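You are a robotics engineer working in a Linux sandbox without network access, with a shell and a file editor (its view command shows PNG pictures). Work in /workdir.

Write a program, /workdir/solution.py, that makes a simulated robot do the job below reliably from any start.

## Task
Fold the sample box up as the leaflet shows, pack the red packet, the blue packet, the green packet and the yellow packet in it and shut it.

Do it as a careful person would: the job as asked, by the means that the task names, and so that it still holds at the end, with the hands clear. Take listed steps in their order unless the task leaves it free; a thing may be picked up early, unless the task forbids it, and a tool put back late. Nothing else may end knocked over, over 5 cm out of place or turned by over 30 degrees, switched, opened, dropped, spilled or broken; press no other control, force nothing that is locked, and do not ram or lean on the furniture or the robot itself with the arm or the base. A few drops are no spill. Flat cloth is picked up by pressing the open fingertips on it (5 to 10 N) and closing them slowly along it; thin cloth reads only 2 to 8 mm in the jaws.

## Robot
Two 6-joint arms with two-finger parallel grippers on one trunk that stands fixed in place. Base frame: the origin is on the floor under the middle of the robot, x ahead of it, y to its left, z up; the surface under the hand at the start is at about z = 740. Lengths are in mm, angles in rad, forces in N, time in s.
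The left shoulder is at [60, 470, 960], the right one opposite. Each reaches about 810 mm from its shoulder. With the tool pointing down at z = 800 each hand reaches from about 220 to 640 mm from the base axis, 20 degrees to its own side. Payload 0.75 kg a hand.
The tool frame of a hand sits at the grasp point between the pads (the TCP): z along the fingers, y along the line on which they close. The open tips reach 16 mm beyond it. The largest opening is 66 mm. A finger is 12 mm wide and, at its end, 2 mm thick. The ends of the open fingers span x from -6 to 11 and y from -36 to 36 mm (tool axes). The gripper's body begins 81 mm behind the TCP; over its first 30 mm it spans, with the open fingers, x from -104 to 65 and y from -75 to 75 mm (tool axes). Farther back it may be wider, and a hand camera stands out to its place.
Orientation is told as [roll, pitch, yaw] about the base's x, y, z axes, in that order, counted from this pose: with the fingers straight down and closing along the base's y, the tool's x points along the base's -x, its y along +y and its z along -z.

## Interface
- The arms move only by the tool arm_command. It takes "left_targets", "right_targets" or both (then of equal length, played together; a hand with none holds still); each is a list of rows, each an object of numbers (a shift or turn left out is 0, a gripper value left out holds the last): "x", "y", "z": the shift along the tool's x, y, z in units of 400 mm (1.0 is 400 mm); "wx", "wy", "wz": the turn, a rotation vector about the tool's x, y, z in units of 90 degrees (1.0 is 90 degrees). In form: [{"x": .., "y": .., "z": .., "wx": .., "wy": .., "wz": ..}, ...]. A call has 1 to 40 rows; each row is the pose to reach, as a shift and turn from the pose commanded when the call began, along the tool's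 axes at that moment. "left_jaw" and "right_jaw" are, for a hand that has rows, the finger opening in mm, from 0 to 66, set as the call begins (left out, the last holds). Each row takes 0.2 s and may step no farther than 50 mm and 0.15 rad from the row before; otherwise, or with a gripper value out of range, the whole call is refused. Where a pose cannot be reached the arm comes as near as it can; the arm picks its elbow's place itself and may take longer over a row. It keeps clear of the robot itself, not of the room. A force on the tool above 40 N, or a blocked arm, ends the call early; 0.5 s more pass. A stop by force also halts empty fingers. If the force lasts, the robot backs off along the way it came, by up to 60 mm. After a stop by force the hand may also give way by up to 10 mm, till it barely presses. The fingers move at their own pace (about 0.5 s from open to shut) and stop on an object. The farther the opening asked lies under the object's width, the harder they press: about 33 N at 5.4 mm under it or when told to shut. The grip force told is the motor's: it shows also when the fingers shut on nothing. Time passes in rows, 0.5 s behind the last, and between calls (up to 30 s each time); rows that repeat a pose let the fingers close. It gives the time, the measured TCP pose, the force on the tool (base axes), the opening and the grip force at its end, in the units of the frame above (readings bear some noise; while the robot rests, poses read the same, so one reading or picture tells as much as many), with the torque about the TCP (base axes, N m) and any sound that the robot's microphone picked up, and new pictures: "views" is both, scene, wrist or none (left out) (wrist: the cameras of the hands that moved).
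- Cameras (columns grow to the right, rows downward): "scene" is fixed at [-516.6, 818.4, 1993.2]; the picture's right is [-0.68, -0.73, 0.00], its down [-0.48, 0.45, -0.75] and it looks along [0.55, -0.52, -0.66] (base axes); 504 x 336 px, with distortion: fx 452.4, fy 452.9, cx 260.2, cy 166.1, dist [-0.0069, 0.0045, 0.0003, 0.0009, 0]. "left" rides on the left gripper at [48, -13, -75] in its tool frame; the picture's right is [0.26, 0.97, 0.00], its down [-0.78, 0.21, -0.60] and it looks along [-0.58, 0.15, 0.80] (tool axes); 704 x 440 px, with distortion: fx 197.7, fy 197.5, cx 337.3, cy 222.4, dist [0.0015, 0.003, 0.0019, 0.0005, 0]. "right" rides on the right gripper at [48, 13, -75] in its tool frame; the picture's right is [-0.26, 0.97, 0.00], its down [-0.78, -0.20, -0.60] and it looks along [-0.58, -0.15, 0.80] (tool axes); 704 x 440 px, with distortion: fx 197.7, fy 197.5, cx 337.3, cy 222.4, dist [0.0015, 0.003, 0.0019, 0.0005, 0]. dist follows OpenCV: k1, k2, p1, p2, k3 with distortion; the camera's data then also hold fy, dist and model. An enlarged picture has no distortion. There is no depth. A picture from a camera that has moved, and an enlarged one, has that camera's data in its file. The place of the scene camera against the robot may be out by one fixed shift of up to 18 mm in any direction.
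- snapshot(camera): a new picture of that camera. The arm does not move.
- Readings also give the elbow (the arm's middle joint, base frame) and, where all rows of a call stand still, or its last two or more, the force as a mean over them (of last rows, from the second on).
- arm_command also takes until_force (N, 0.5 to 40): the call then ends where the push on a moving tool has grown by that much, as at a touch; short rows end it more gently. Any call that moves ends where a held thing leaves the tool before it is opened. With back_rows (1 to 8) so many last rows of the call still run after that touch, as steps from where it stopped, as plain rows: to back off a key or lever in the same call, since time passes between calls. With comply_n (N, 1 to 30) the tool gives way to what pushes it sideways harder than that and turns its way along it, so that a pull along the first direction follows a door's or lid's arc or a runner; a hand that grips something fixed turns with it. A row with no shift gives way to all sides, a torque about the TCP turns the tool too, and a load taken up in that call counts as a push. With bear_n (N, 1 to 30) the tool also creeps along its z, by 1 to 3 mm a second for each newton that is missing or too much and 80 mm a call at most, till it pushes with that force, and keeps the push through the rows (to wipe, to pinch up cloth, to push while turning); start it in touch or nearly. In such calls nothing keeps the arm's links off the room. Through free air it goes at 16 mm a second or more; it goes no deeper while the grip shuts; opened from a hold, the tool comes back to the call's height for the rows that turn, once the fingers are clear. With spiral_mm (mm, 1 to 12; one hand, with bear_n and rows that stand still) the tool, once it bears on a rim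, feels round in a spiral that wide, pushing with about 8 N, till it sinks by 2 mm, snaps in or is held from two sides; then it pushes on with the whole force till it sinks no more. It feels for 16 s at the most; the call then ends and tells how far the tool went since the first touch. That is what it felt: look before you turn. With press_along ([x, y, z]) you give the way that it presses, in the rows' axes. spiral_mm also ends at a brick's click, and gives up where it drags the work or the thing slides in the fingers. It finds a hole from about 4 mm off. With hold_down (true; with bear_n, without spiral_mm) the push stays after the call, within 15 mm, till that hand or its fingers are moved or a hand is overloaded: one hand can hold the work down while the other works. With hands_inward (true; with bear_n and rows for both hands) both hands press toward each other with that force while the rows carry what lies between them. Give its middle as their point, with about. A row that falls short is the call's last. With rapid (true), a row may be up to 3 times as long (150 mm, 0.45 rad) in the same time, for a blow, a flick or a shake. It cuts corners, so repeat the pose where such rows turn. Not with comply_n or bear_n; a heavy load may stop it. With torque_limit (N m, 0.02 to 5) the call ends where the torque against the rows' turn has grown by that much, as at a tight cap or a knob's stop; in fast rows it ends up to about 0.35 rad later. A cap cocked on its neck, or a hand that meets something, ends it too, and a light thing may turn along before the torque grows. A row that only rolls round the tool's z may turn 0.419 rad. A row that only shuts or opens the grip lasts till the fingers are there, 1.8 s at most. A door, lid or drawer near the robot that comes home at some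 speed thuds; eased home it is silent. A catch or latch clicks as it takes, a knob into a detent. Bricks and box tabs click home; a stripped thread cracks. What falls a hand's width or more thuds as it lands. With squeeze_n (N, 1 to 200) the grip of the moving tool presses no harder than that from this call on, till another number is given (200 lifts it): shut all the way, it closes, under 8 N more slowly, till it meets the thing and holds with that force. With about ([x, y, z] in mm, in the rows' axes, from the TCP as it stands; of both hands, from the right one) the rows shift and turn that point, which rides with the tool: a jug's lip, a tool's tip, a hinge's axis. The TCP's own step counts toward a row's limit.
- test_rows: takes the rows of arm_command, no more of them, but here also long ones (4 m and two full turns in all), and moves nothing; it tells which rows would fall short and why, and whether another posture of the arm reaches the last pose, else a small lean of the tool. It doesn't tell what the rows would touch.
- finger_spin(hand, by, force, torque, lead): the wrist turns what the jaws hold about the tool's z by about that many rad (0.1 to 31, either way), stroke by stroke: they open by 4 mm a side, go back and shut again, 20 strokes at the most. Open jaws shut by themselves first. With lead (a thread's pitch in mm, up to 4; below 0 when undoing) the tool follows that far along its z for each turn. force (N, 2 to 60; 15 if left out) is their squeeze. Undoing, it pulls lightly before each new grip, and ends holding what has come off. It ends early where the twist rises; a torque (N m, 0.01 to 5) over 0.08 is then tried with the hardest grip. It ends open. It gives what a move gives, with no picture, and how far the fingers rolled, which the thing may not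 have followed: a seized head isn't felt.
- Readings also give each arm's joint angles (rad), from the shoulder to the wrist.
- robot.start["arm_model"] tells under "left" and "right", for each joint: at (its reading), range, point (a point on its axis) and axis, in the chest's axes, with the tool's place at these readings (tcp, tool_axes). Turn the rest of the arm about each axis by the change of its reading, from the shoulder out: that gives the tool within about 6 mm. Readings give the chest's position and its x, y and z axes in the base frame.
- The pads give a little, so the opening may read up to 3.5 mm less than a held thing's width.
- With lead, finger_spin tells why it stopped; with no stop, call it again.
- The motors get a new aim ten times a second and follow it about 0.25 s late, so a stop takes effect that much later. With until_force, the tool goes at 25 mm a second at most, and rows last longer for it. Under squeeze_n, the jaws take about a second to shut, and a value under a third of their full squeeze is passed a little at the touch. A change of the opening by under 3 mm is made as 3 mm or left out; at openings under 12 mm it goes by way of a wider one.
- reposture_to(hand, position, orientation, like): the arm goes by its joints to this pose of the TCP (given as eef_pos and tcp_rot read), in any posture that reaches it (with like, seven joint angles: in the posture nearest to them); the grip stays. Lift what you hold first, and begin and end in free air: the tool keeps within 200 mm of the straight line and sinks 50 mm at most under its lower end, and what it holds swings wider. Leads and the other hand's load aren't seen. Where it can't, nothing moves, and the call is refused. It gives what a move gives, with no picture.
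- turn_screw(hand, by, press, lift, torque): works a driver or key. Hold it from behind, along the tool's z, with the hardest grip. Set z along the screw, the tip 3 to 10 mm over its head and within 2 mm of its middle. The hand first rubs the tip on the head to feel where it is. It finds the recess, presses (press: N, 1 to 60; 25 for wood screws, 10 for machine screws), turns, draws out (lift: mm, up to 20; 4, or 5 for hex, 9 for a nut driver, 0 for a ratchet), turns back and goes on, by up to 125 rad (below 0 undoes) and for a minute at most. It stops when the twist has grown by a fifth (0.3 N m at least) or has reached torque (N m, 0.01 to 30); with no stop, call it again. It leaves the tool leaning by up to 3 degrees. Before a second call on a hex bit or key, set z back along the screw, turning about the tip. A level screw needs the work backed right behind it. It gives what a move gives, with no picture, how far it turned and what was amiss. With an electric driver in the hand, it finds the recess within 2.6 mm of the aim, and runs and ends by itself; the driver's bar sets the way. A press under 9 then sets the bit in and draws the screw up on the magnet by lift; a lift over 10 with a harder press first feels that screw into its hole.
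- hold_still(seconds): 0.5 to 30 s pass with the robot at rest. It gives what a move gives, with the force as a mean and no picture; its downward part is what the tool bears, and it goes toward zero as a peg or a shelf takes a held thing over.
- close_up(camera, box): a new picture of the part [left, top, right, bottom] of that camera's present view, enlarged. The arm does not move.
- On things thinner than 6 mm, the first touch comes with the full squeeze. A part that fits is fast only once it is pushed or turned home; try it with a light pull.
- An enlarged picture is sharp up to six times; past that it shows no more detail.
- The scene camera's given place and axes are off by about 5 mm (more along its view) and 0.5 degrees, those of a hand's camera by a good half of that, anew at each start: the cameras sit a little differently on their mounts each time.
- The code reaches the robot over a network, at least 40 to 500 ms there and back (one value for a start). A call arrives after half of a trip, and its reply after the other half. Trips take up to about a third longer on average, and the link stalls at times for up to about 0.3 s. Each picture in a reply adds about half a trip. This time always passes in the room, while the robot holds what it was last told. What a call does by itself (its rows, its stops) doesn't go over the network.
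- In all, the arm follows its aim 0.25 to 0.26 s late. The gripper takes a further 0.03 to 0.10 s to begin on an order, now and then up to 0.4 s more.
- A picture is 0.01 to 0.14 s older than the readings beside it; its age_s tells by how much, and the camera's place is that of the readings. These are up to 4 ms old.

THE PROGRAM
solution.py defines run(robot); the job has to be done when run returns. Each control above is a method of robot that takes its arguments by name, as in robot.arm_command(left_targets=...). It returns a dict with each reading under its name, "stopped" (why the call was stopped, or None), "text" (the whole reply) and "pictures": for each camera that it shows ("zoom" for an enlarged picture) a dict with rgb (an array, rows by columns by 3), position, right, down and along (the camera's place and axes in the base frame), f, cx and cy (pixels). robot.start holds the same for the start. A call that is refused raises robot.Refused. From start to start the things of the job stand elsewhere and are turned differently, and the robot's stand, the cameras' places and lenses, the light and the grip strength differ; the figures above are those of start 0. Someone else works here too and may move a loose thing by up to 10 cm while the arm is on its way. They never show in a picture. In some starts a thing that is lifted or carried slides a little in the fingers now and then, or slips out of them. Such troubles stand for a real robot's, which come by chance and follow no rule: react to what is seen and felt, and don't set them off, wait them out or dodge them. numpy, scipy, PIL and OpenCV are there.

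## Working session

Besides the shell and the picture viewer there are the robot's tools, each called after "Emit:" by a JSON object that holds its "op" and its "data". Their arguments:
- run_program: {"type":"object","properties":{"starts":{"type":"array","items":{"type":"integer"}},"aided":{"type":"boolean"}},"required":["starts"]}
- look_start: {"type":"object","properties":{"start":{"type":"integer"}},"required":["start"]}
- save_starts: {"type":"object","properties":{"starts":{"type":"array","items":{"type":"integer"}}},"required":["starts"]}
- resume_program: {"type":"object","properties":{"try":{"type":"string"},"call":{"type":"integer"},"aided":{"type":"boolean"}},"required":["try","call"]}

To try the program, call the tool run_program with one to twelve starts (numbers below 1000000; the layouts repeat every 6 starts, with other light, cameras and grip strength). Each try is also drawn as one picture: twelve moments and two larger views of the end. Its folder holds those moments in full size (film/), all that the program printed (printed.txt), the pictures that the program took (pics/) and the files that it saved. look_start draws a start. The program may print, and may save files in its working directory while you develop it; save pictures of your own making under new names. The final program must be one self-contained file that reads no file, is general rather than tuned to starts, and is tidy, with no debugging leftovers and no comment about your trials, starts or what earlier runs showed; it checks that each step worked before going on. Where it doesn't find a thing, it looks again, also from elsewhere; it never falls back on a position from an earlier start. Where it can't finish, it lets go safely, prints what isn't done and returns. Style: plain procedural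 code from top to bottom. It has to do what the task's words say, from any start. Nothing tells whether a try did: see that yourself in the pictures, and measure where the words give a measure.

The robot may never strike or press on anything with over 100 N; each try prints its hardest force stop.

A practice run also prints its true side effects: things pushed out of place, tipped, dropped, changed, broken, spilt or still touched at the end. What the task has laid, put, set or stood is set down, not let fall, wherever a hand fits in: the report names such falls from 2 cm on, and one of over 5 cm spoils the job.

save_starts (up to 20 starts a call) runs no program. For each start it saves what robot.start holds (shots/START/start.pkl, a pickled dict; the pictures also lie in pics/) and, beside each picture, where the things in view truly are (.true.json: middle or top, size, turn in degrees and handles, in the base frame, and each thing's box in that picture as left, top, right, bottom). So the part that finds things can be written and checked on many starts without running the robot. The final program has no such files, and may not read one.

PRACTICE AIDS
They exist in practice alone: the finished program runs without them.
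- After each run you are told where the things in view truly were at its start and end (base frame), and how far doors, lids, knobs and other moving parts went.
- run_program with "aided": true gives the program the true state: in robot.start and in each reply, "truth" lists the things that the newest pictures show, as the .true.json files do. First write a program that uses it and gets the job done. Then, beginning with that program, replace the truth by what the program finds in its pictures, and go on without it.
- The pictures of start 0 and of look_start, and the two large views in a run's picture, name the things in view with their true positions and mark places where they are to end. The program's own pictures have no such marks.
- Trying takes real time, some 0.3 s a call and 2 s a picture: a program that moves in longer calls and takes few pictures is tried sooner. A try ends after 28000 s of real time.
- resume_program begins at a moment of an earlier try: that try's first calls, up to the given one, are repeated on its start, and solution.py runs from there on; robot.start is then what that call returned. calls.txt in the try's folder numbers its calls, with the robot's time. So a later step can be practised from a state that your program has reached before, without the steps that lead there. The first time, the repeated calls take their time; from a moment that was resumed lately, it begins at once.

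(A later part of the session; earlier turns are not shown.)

Emit:
{"op": "resume_program", "data": {"try": "runs/012_start2", "call": 15, "aided": true}}

```text
start 2: the program crashed; ended at 144 s after 35 calls; force stops 0; side effects: none; picture: runs/025_start2/film.png
truly, at the start (base frame, mm): sample box middle [459.0, 32.0, 741.0], turned 0.0 degrees; red packet middle [394.0, -263.0, 753.0], turned 4.0 degrees; sample box inside top [459.0, 34.0, 743.0], turned 0.0 degrees; blue packet middle [415.0, -341.0, 753.0], turned -5.0 degrees; green packet middle [582.0, -241.0, 753.0], turned 7.0 degrees; yellow packet middle [524.0, -324.0, 753.0], turned 4.0 degrees; sample box left side middle [333.0, 32.0, 741.0], turned to 0.0 degrees (shut 90.0, open 0.0); sample box left front ear middle [333.0, -76.0, 741.0], turned to -0.0 degrees (shut 90.0, open 0.0); sample box left back ear middle [333.0, 138.0, 741.0], turned to 0.0 degrees (shut 90.0, open 0.0); sample box front wall middle [460.0, -75.0, 741.0], turned to -0.0 degrees (shut 90.0, open 0.0); sample box wall top middle [460.0, -103.0, 741.0], turned to -0.0 degrees (shut 90.0, open 0.0); sample box back wall middle [459.0, 139.0, 741.0], turned to -0.0 degrees (shut 90.0, open 0.0); sample box inner wall middle [460.0, -131.0, 741.0], turned to -0.0 degrees (shut 90.0, open 0.0); sample box right side middle [586.0, 32.0, 741.0], turned to 0.0 degrees (shut 90.0, open 0.0); sample box left lid wing middle [343.0, 243.0, 741.0], turned to 0.0 degrees (shut 90.0, open 0.0); sample box right front ear middle [586.0, -75.0, 741.0], turned to -0.0 degrees (shut 90.0, open 0.0)
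truly, at the end (base frame, mm): sample box middle [464.0, 34.0, 742.0], turned 1.0 degrees; red packet middle [394.0, -263.0, 753.0], turned 4.0 degrees; sample box inside top [464.0, 35.0, 743.0], turned 1.0 degrees; blue packet middle [415.0, -341.0, 753.0], turned -5.0 degrees; green packet middle [582.0, -241.0, 753.0], turned 7.0 degrees; yellow packet middle [524.0, -324.0, 753.0], turned 4.0 degrees; sample box left side middle [338.0, 32.0, 748.0], turned to 14.9 degrees (shut 90.0, open 0.0); sample box left front ear middle [340.0, -76.0, 748.0], turned to 0.0 degrees (shut 90.0, open 0.0); sample box front wall middle [465.0, -73.0, 742.0], turned to 0.0 degrees (shut 90.0, open 0.0); sample box left back ear middle [337.0, 138.0, 748.0], turned to 0.0 degrees (shut 90.0, open 0.0); sample box wall top middle [466.0, -101.0, 742.0], turned to -0.0 degrees (shut 90.0, open 0.0); sample box back wall middle [462.0, 140.0, 742.0], turned to -0.0 degrees (shut 90.0, open 0.0); sample box inner wall middle [466.0, -129.0, 742.0], turned to -0.0 degrees (shut 90.0, open 0.0); sample box right side middle [591.0, 35.0, 742.0], turned to -0.0 degrees (shut 90.0, open 0.0); sample box left lid wing middle [345.0, 244.0, 742.0], turned to 0.4 degrees (shut 90.0, open 0.0); sample box right front ear middle [592.0, -72.0, 742.0], turned to 0.0 degrees (shut 90.0, open 0.0)
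truly, parts that move: sample box left side turns from 90 (shut) to 0 (open) degrees: 0 at the start, 0 to 45.7 on the way, 14.9 at the end; sample box left front ear turns from 90 (shut) to 0 (open) degrees: -0 at the start, -0 to -0 on the way, 0 at the end; sample box left back ear turns from 90 (shut) to 0 (open) degrees: 0 at the start, 0 to 0 on the way, 0 at the end; sample box front wall turns from 90 (shut) to 0 (open) degrees: -0 at the start, -0 to -0 on the way, 0 at the end; sample box wall top turns from 90 (shut) to 0 (open) degrees: -0 at the start, -0 to -0 on the way, -0 at the end; sample box back wall turns from 90 (shut) to 0 (open) degrees: -0 at the start, -0 to 0.6 on the way, -0 at the end; sample box inner wall turns from 90 (shut) to 0 (open) degrees: -0 at the start, -0 to -0 on the way, -0 at the end; sample box right side turns from 90 (shut) to 0 (open) degrees: 0 at the start, 0 to 0 on the way, -0 at the end
e-=27.6 [457.0, 31.0, 741.0] 0.0 0 err [-4.2  0.6 -1.3] F [-5.4, -4.5, 24.7] 52.4 9.9 t 80.2
30 side-=35.2 [457.0, 31.0, 741.0] 0.0 0 err [-4.5  0.8 -1.4] F [-6.5, -5.6, 25.5] 51.8 8.6 t 81.5
42 side-=45.7 [457.0, 31.0, 742.0] 0.0 0 err [-6.9  0.9 -2.5] F [-7.6, -5.7, 24.8] 48.5 1.8 t 83.6
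released side-=19.6 [459.0, 32.0, 742.0] 0.0 0 err [-0.8 -0.5 -2.5] F [5.7, 5.6, -3.5] 66.0 0.1 t 88.0
checkpoint straddled t 88.0 call 30
best (0.15, (30, 0))
around side-=6.0 [460.0, 32.0, 745.0] 0.0 2 err [-0.3  1.   2.9] F [-0.5, 0.3, 3.5] 66.0 0.1 t 93.4
pinched side-=14.9 [464.0, 34.0, 742.0] 1.0 0 err [-0.8  0.9  0.6] F [0.0, 0.8, 1.3] 0.0 18.7 t 95.8
bent side-=14.9 [464.0, 34.0, 742.0] 1.0 0 err [ 0.4 -0.4 -0.1] F [-4.0, -6.4, 2.0] 0.0 19.3 t 98.8
at 80 side-=14.9 [464.0, 34.0, 742.0] 1.0 0 err [ 0.7 -0.3  0.1] F [-3.0, -6.3, 0.0] 0.0 19.2 t 101.7
open side-=14.9 [464.0, 34.0, 742.0] 1.0 0 err [0.7 0.6 0.1] F [-3.5, -4.1, 0.7] 50.6 0.0 t 103.5
5s side-=14.9 [464.0, 34.0, 742.0] 1.0 0 err [ 1.2  0.8 -0.2] F [-1.3, -3.4, 0.8] 50.6 0.1 t 109.2
at 95 side-=14.9 [464.0, 34.0, 742.0] 1.0 0 err [-0.5 -1.  -0. ] F [-5.8, -8.1, 0.6] 0.0 17.2 t 112.9
open side-=14.9 [464.0, 34.0, 742.0] 1.0 0 err [-0.4 -0.4  0.3] F [-4.6, -8.2, 0.4] 50.6 0.0 t 114.7
5s side-=14.9 [464.0, 34.0, 742.0] 1.0 0 err [ 0.4 -0.2  0.2] F [-2.9, -3.2, 1.2] 50.6 0.0 t 120.5
at 95 side-=14.9 [464.0, 34.0, 742.0] 1.0 0 err [ 0.7 -0.4  0.1] F [-3.6, -4.6, 1.3] 0.0 18.8 t 123.8
held side-=14.9 [464.0, 34.0, 742.0] 1.0 0 err [ 1.3 -0.5 -0.4] F [-2.7, -3.2, 0.8] 0.0 18.3 t 134.5
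open side-=14.9 [464.0, 34.0, 742.0] 1.0 0 err [ 1.4 -0.6 -0.6] F [-0.6, 0.2, 0.1] 50.1 0.0 t 136.1
5s side-=14.9 [464.0, 34.0, 742.0] 1.0 0 err [ 1.5 -0.8 -1.1] F [-0.5, -0.6, 1.4] 50.1 0.0 t 141.8
Traceback (most recent call last):
  File "solution.py", line 9, in run
    jaw(h,0,rows=1);go(**{h:Q(a)},rate=.08,hold=1);st(h,f'at {a}')
                    ~~^^^^^^^^^^^^^^^^^^^^^^^^^^^^
  File "/workdir/dev/ctl.py", line 93, in go
    if q is None or (q<LO).any() or (q>HI).any(): raise RuntimeError(f'out of reach {h} {M[:3,3]} {q}')
                                                  ^^^^^^^^^^^^^^^^^^^^^^^^^^^^^^^^^^^^^^^^^^^^^^^^^^^^^
RuntimeError: out of reach right [362.5   5.  758.7] [ 0.9  1.3  0.3  0.2  1.7 -0.6]
```

```bash
cd /workdir; ls; ls dev; wc -l dev/*.py; cat solution.py
```

```text
dev
pics
runs
shots
solution.py
start0
__pycache__
ak.py
an1.py
an2.py
an3.py
an4.py
an5.py
an6.py
ctl.py
e1.py
e2.py
e3.py
fits.pkl
kin.py
lib0.py
m.png
m2.png
mont.py
montage.py
ops.py
rect.npy
rect.py
vis.py
   32 dev/ak.py
   27 dev/an1.py
   26 dev/an2.py
   21 dev/an3.py
   23 dev/an4.py
   18 dev/an5.py
   14 dev/an6.py
  196 dev/ctl.py
   32 dev/e1.py
    8 dev/e2.py
   24 dev/e3.py
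   13 dev/kin.py
   64 dev/lib0.py
    9 dev/mont.py
   17 dev/montage.py
   59 dev/ops.py
   23 dev/rect.py
  121 dev/vis.py
  727 total
import sys; sys.path.insert(0,'/workdir/dev')
from ops import *
def run(robot):
    restore(robot,'/workdir/runs/012_start2/ck_cal.pkl')
    h='right';n='side-'
    straddle(h,n,14,26);S['pose']=tpose();checkpoint('straddled')
    Q=pinch_fold(h,n,65,80);shot('bent',(-100,0,20),130)
    for a,t in((80,0),(95,0),(95,10),(110,0)):
        jaw(h,0,rows=1);go(**{h:Q(a)},rate=.08,hold=1);st(h,f'at {a}')
        if t: wait(t);st(h,'held')
        jaw(h,50);st(h,'open');wait(5);st(h,'5s')
    wait(30);st(h,'30s');checkpoint('up')
```

```bash
cd /workdir; cat dev/ak.py dev/ctl.py
```

```text
import numpy as np
from scipy.spatial.transform import Rotation as Rot
SH={'left':np.array([60,470,960.]),'right':np.array([60,-470,960.])}; SG={'left':-1,'right':1}
UP=np.array([59.6,0,300.]); FORE=300.; HAND=199.75
LO=np.array([-3.054,-1.815,0.035,-3.054,-1.8326,-3.054]);HI=np.array([3.054,1.2217,3.107,3.054,2.199,3.054])
def rz(a): c,s=np.cos(a),np.sin(a); return np.array([[c,-s,0],[s,c,0],[0,0,1]])
def ry(a): c,s=np.cos(a),np.sin(a); return np.array([[c,0,s],[0,1,0],[-s,0,c]])
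def rx(a): c,s=np.cos(a),np.sin(a); return np.array([[1,0,0],[0,c,-s],[0,s,c]])
def frames(h,q):
    s=SG[h];R1=rz(s*q[0]);R2=R1@ry(q[1]);e=SH[h]+R2@UP;R3=R2@ry(q[2]);w=e+R3[:,2]*FORE;R4=R3@rz(s*q[3]);R5=R4@ry(q[4]);R6=R5@rz(s*q[5])
    p=w+R6[:,2]*HAND
    M=np.eye(4);M[:3,:3]=R6;M[:3,3]=p
    ax=np.array([s*R1[:,2],R1[:,1],R2[:,1],s*R3[:,2],R4[:,1],s*R5[:,2]]);pt=np.array([SH[h],SH[h],e,w,w,w])
    return M,ax,pt
def fk(h,q): return frames(h,q)[0]
def jac(h,q):
    M,ax,pt=frames(h,q); return np.vstack([np.cross(ax,M[:3,3]-pt).T,ax.T])
def ik(h,M,near=None):
    s=SG[h];w=M[:3,3]-HAND*M[:3,2]-SH[h];t=np.arctan2(w[1],w[0]);r=np.hypot(w[0],w[1]);a=np.linalg.norm(UP);be=np.arctan2(UP[0],UP[2])
    c=(r*r+w[2]**2-a*a-FORE**2)/(2*a*FORE)
    if c>1: return None
    e=np.arccos(c);q2=np.arctan2(r,w[2])-np.arctan2(FORE*np.sin(e),a+FORE*c)-be;q3=e+be
    W=(rz(t)@ry(q2+q3)).T@M[:3,:3]
    b=np.arccos(np.clip(W[2,2],-1,1));al=np.arctan2(W[1,2],W[0,2]);ga=np.arctan2(W[2,1],-W[2,0])
    wrap=lambda x:(x+np.pi)%(2*np.pi)-np.pi
    sol=[np.array([s*t,q2,q3,s*al,b,s*ga]),np.array([s*t,q2,q3,s*wrap(al+np.pi),-b,s*wrap(ga+np.pi)])]
    if near is None: return min(sol,key=lambda q:abs(q[3]))
    return min(sol,key=lambda q:np.abs(q-near).sum())
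def grav(h,q):
    M,ax,pt=frames(h,q)
    coms=[(0.6*pt[2]+0.4*pt[1],0.8,2),(0.5*(pt[2]+pt[3]),0.75,3),(pt[3]+M[:3,2]*90,0.8,6)]
    return np.array([sum(np.cross(c-pt[j],[0,0,-9.81*m])@ax[j]/1000 for c,m,n in coms if j<n) for j in range(6)])
import numpy as np, cv2, pickle
from PIL import Image
from scipy.spatial.transform import Rotation as Rot
from ak import *
from vis import *
np.set_printoptions(precision=1,suppress=True,linewidth=220)
R0=np.diag([-1.,1,-1]); HANDS=('left','right'); TIP=16.
S={'truth':{},'ang':{},'n':0}; ARM={h:{} for h in HANDS}
inv=np.linalg.inv; LOG=[]
def twist(v,about=np.zeros(3)):
    R=Rot.from_rotvec(v[3:6]).as_matrix();return T(R,v[:3]+about-R@about)
def diff(A,B): return np.r_[A[:3,3]-B[:3,3],Rot.from_matrix(A[:3,:3]@B[:3,:3].T).as_rotvec()]
def shift(x=0,y=0,z=0): return T(np.eye(3),[x,y,z])
def reading(h,r=None):
    r=r or S['last'];return T(Rot.from_euler('xyz',r[h+'_tcp_rot']).as_matrix()@R0,r[h+'_eef_pos'])
def joints(h,r=None):
    r=r or S['last'];q=np.array(r[h+'_joint angles'])[[0,1,3,4,5,6]]
    J=jac(h,q)*np.r_[[1/0.1]*3,[1/0.0004]*3][:,None];e=diff(reading(h,r),fk(h,q))*np.r_[[1/0.1]*3,[1/0.0004]*3]
    return q+np.linalg.solve(J.T@J+np.eye(6)/0.0007**2,J.T@e)
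def note(r):
    if 'left_eef_pos' in r: S['last']=r
    for t in r.get('truth',[]) or []: S['truth'][t['name']]=dict(t,t=S['last']['t'])
    return r
CAL_SD=np.r_[.025,.012,.012,.06,.04,.06,2.5,2.5,2.5,.004,.004,.004,15,15,4,.006,.006,.04]
STIFF=np.array([55,280,240,80,120,30.])
MID=np.array([430,0,740.])
def true_pose(h,q,cal=None):
    cal=ARM[h]['cal'] if cal is None else cal
    return twist(cal[12:],MID)@fk(h,q+cal[:6])
def cam_pose(h,q,cal=None):
    cal=ARM[h]['cal'] if cal is None else cal
    return true_pose(h,q,cal)@ARM[h]['mount']@twist(cal[6:12])
def motor(h,M,near):
    cal=ARM[h]['cal'];q=ik(h,inv(twist(cal[12:],MID))@M,None if near is None else near+cal[:6])
    return None if q is None else q-cal[:6]
def tip_pose(h): return true_pose(h,joints(h))@shift(z=TIP)
def lag_features(h,q,s):
    J=jac(h,q);c=fk(h,q)[:3,3]-MID;K=np.eye(6);K[:3,3:]=np.cross(np.eye(3),c).T
    return np.hstack([np.diag(s),-np.diag(grav(h,q)),-np.linalg.solve(J.T@J+np.diag([1,1,1,.01,.01,.01])*1e-1,J.T@K) if False else -np.linalg.solve(J,K)])
def init(robot):
    S['robot']=Count(robot);note(robot.start)
    for h in HANDS:
        A=ARM[h];q=joints(h);A['cal']=np.zeros(18);A['views']=[];A['s']=np.zeros(6);A['bias']=np.zeros(6);A['q']=q
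        A['mount']=inv(reading(h))@ortho(cam_of(robot.start['pictures'][h]))
        A['lag']=np.r_[3.5,13,8,2,2,4.5,0,2.8,3,14,5,0,np.zeros(6)]/1000
        A['lagP']=np.diag(np.r_[1e-3,2e-3,2e-3,1e-3,1e-3,1.5e-3,1e-5,.5e-3,1e-3,5e-3,5e-3,1e-5,3,3,4,.004,.004,.004]**2)
        A['cmd']=fk(h,q-A['lag'][6:12]*grav(h,q));A['cmd'][:3,:3]=R0
def command(h,q,s):
    A=ARM[h];J=jac(h,q);tau=(J[:3]+np.cross(J[3:].T,fk(h,q)[:3,2]*TIP).T).T@A.get('push',np.zeros(3))/1000
    return inv(twist(A['lag'][12:],MID))@fk(h,q+A['lag'][:6]*s-A['lag'][6:12]*grav(h,q)+A['bias']+tau/STIFF)
def learn_lag(h):
    A=ARM[h];q=joints(h);use=np.abs(A['s'])>0.99
    if q[2]<0.5 or abs(q[4])<0.25 or not use.any(): return
    e=(A['q']-q+A['bias'])[use];Hm=lag_features(h,q,A['s'])[use]
    R=np.diag((np.array([2,3,5,4,4,4])[use]/1000)**2);Sg=Hm@A['lagP']@Hm.T+R
    if e@np.linalg.solve(Sg,e)>40: return
    K=A['lagP']@Hm.T@inv(Sg);A['lag']=A['lag']+K@e;A['lagP']=A['lagP']-K@Hm@A['lagP']
def interp(A,B,f):
    d=diff(B,A);return T(Rot.from_rotvec(d[3:]*f).as_matrix()@A[:3,:3],A[:3,3]+d[:3]*f)
def row(A,B):
    D=inv(A)@B;w=Rot.from_matrix(D[:3,:3]).as_rotvec()/(np.pi/2);p=D[:3,3]/400
    return dict(zip(('x','y','z','wx','wy','wz'),[float(v) for v in np.r_[p,w]]))
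def send(seq,views=None,**kw):
    fine={h:[] for h in seq};prev={h:ARM[h]['cmd'] for h in seq}
    for i in range(len(next(iter(seq.values())))):
        D=[diff(seq[h][i],prev[h]) for h in seq];k=max(int(max(np.linalg.norm(d[:3])/46,np.linalg.norm(d[3:])/0.14))+1 for d in D)
        for h in seq: fine[h]+=[interp(prev[h],seq[h][i],(j+1)/k) for j in range(k)];prev[h]=seq[h][i]
    seq=fine;N=len(next(iter(seq.values())))
    for a in range(0,N,40):
        args={h+'_targets':[row(ARM[h]['cmd'],P) for P in seq[h][a:a+40]] for h in seq}
        if views and a+40>=N: args['views']=views
        r=note(S['robot'].arm_command(**args,**kw))
        for h in seq: ARM[h]['cmd']=seq[h][a:a+40][-1]
        LOG.append(({h:seq[h][a:a+40] for h in seq},{h:(ARM[h]['cmd'],ARM[h]['q'].copy(),ARM[h]['s'].copy()) for h in HANDS},{k:v for k,v in r.items() if k not in('pictures','truth')}));pickle.dump(LOG,open('log.pkl','wb'))
        if r['stopped'] or 'short' in r['text']: print('STOP',r['stopped'],[l for l in r['text'].split('\n') if 'short' in l])
        if r['stopped'] or 'short' in r['text']:
            for h in seq:
                A=ARM[h];A['q']=joints(h);A['cmd']=inv(twist(A['lag'][12:],MID))@reading(h);A['lagP'][12:15,12:15]+=np.eye(3)*25
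            break
    return r
def aimed(h): return true_pose(h,ARM[h]['q'])@shift(z=TIP)
def go(left=None,right=None,step=28,rate=0.1,hold=0,free=False,push=None,**kw):
    paths={h:(p if isinstance(p,list) else [p]) for h,p in(('left',left),('right',right)) if p is not None}
    n=max(len(p) for p in paths.values());seq={h:[] for h in paths};prev={h:aimed(h) for h in paths}
    for i in range(n):
        nx={h:p[min(i,len(p)-1)] for h,p in paths.items()};D=[diff(nx[h],prev[h]) for h in paths]
        k=max(1,*[int(np.ceil(max(np.linalg.norm(d[:3])/step,np.linalg.norm(d[3:])/rate)-1e-6)) for d in D])
        for h in paths:
            A=ARM[h];F0=A.get('push',np.zeros(3));F1=F0
            if push is not None and h in push: F1=np.atleast_2d(push[h]);F1=F1[min(i,len(F1)-1)]
            for j in range(k):
                M=interp(prev[h],nx[h],(j+1)/k);q=motor(h,M@shift(z=-TIP),A['q']);A['push']=F0+(F1-F0)*(j+1)/k
                if q is None or (q<LO).any() or (q>HI).any(): raise RuntimeError(f'out of reach {h} {M[:3,3]} {q}')
                dq=q-A['q'];A['s']=np.clip(A['s']+dq/0.002,-1,1);A['bias']*=np.exp(-np.abs(dq).max()/0.3);A['q']=q
                seq[h].append(command(h,q,A['s']))
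        prev=nx
    for h in paths: seq[h]+=[seq[h][-1]]*hold
    r=send(seq,**kw)
    if free and not r['stopped']:
        for h in paths: learn_lag(h)
    return r
def settle(h,tol=1.0,tries=3):
    A=ARM[h]
    for i in range(tries):
        q=joints(h);e=A['q']-q;J=jac(h,q)
        if np.linalg.norm(J[:3]@e)<tol: break
        big=np.abs(e)*np.maximum(np.linalg.norm(J[:3],axis=0),100)>0.35*tol
        A['bias']+=np.where(big,e*np.where(np.sign(e)*A['s']>0.9,1,0.5),0);A['s']=np.where(big,np.sign(e),A['s'])
        send({h:[command(h,A['q'],A['s'])]*2})
    return i
def jaw(h,w,rows=3,**kw): return send({h:[ARM[h]['cmd']]*rows},**{h+'_jaw':w},**kw)
def tool(p,z,y):
    z=np.array(z,float);z/=np.linalg.norm(z);y=np.array(y,float);y-=z*(y@z);y/=np.linalg.norm(y)
    return T(np.column_stack([np.cross(y,z),y,z]),p)
def solve_cal(h):
    A=ARM[h];x=A['cal']/CAL_SD
    def res(x): return np.concatenate([L@diff(cam_pose(h,q,x*CAL_SD),C) for q,C,L in A['views']])
    for it in range(4):
        r=res(x);J=np.column_stack([(res(x+e*1e-3)-r)/1e-3 for e in np.eye(18)])
        w=np.repeat(1/(1+(r.reshape(-1,6)**2).sum(1)/(30 if it>1 else 1e9)),6)
        Hh=J.T@(J*w[:,None])+np.eye(18);x=x-np.linalg.solve(Hh,J.T@(w*r)+x)
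    A['cal']=x*CAL_SD;A['calP']=inv(Hh)*np.outer(CAL_SD,CAL_SD)
    return (res(x).reshape(-1,6)**2).sum(1)
def cal_view(h,r):
    A=ARM[h];p=r['pictures'][h];q=joints(h,r);C0=cam_pose(h,q)
    sched=[(30,1),(20,1),(12,1),(8,1),(5,1),(3,0),(2,0)]
    C,n,fr,Hh,U=fit_cam(p,C0,S['pose'],{},sched[0 if len(A['views'])<3 else 1:])
    if n>100 and fr>0.85:
        cov=inv(Hh)*9+np.diag([.2]*3+[.001]*3)**2
        A['views'].append((q,C,np.linalg.cholesky(inv(cov)).T));chi=solve_cal(h)
    d=diff(C,C0);print('cal',h,n,round(fr,2),d[:3],np.degrees(d[3:]),chi if n>100 and fr>0.85 else None)
def lean_out(h,p,deg):
    o=np.array(p)-SH[h];o[2]=0;o/=np.linalg.norm(o);return o*np.sin(np.radians(deg))+[0,0,-np.cos(np.radians(deg))]
def park(h): return tool((330,400*(1 if h=='left' else -1),960),(0,0,-1),(0,1,0))
def calibrate():
    B=boxframe(S['pose'])
    for h in HANDS: cal_view(h,S['robot'].start)
    for h,o,sy in(('left','right',1),('right','left',-1)):
        go(**{o:park(o)},free=True)
        for (x,y,z),ln,side,ya in(((-70,60,150),5,0,0),((-110,120,90),25,.3,-60),((-20,90,110),15,-.3,50),((20,0,130),40,0,-30),((-100,-20,100),10,.25,-85),((-60,50,70),35,-.25,25)):
            p=(B@[x,y*sy+(0 if sy>0 else -40),z,1])[:3]
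            for extra in range(0,60,5):
                zz=lean_out(h,p,ln+extra);zz=zz+side*sy*np.cross([0,0,1],lean_out(h,p,90));a=S['pose'][2]+np.radians(ya*sy)
                P=tool(p,zz,(-np.sin(a),np.cos(a),0));q=motor(h,P@shift(z=-TIP),None)
                if q is not None and q[2]>0.65: break
            r=go(**{h:P},free=True,hold=1,views='wrist');print('   err',diff(tip_pose(h),aimed(h))[:3]);cal_view(h,r)
        print(h,ARM[h]['cal'][:6]*1000,ARM[h]['cal'][6:9],ARM[h]['cal'][12:15],'lag',ARM[h]['lag'][:12]*1000,ARM[h]['lag'][12:15],ARM[h]['lag'][15:]*1000)
    go(right=park('right'),free=True)
# ---- development helpers
TN={'side-':'left side','side+':'right side','fear-':'left front ear','fear+':'right front ear','bear-':'left back ear','bear+':'right back ear','front':'front wall','top':'wall top','inner':'inner wall','back':'back wall','lid':'lid','tuck':'lid flap','wing-':'left lid wing','wing+':'right lid wing'}
def tang(): return {k:S['truth']['sample box '+v]['now'] for k,v in TN.items() if 'sample box '+v in S['truth']}
def tpose():
    b=S['truth']['sample box'];return np.array([*b['centre'][:2],np.radians(b['yaw'])])
def rep(tag,*hs):
    b=S['truth']['sample box'];B=inv(boxframe(S['pose']));t=S['last']['t']
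    s=f"{tag} t{t:.0f} box {b['centre']} {b['yaw']} tilt {b['tilt']} "+' '.join(f"{k}={v:.0f}"+('' if S['truth']['sample box '+TN[k]]['t']==t else '?') for k,v in tang().items() if abs(v)>0.9)
    for h in hs: s+=f" | {h[0]} tip {(B@tip_pose(h))[:3,3]} err {B[:3,:3]@diff(tip_pose(h),aimed(h))[:3]} F {B[:3,:3]@S['last'][h+'_force']} w {S['last'][h+'_width']}"
    snd=[l for l in S['last']['text'].split('\n') if 'sound' in l or 'click' in l or 'hear' in l]
    print(s,*snd)
def scene_at(X,half,name=None):
    p=S.get('scene') or S['robot'].start['pictures'].get('scene') or note(S['robot'].snapshot(camera='scene'))['pictures']['scene'];S['scene']={k:v for k,v in p.items() if k!='rgb'}
    (u,v),Y=project(p,cam_of(p),np.array(X,float));s=half*p['f']/Y[2]
    z=note(S['robot'].close_up(camera='scene',box=[int(b) for b in(max(0,u-1.5*s),max(0,v-s),min(504,u+1.5*s),min(336,v+s))]))['pictures']['zoom']
    S['n']+=1;im=z['rgb'].astype(float);im=np.clip(im*110/np.median(im),0,255).astype(np.uint8)
    cv2.putText(im,str(name),(5,20),0,0.6,(255,255,0),2);Image.fromarray(im).save(f"v{S['n']:03d}.png");return z
def shot(name,at=(0,0,20),half=170): return scene_at((boxframe(S['pose'])@[*at,1])[:3],half,name)
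def checkpoint(name):
    pickle.dump((ARM,{k:v for k,v in S.items() if k not in('robot','last')}),open(f'ck_{name}.pkl','wb'));print('checkpoint',name,'t',S['last']['t'],'call',S.get('calls'))
class Count:
    def __init__(s,r): s.r=r;s.start=r.start;s.Refused=r.Refused
    def __getattr__(s,k):
        def f(**kw):
            S['calls']=S.get('calls',0)+1;return getattr(s.r,k)(**kw)
        return f
def restore(robot,path):
    a,s=pickle.load(open(path,'rb'));ARM.update(a);S.update(s);S['robot']=Count(robot);S['n']=0;S.setdefault('calls',15);note(robot.start)
def bt(p,z,y): return boxframe(S['pose'])@tool(p,z,y)

def press(h,F,rows=2):
    A=ARM[h];A['push']=np.array(F,float);tau=jac(h,A['q'])[:3].T@A['push']/1000
    A['s']=np.where(np.abs(tau)>0.3,np.sign(tau),A['s'])
    return send({h:[command(h,A['q'],A['s'])]*rows})
def finger(p,z,y,side,w=66):
    """tip pose that puts the inner edge of one fingertip at p"""
    return bt(p,z,y)@shift(-3.3,-side*(w/2+0.3),-1)
def wshot(h,name,X=None,half=45):
    """wrist close-up round a point given in the tool frame"""
    X=np.array([3,0,16.] if X is None else X,float);p=S.get('w'+h)
    if p is None: p=S['w'+h]={k:v for k,v in note(S['robot'].snapshot(camera=h))['pictures'][h].items() if k not in('rgb','feat')}
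    (u,v),Y=project(p,ARM[h]['mount'],X);s=half*p['f']/Y[2]
    z=note(S['robot'].close_up(camera=h,box=[int(b) for b in(max(0,u-1.5*s),max(0,v-s),min(704,u+1.5*s),min(440,v+s))]))['pictures']['zoom']
    S['n']+=1;im=z['rgb'].astype(float);im=np.clip(im*110/np.median(im),0,255).astype(np.uint8)
    cv2.putText(im,str(name),(5,30),0,1,(255,255,0),2);Image.fromarray(im).save(f"v{S['n']:03d}.png");return z
def fing(h,side):
    w=S['last'][h+'_width'];return (inv(boxframe(S['pose']))@tip_pose(h)@shift(3.3,side*(w/2+0.3),1))[:3,3]
def wait(t): return note(S['robot'].hold_still(seconds=t))
```

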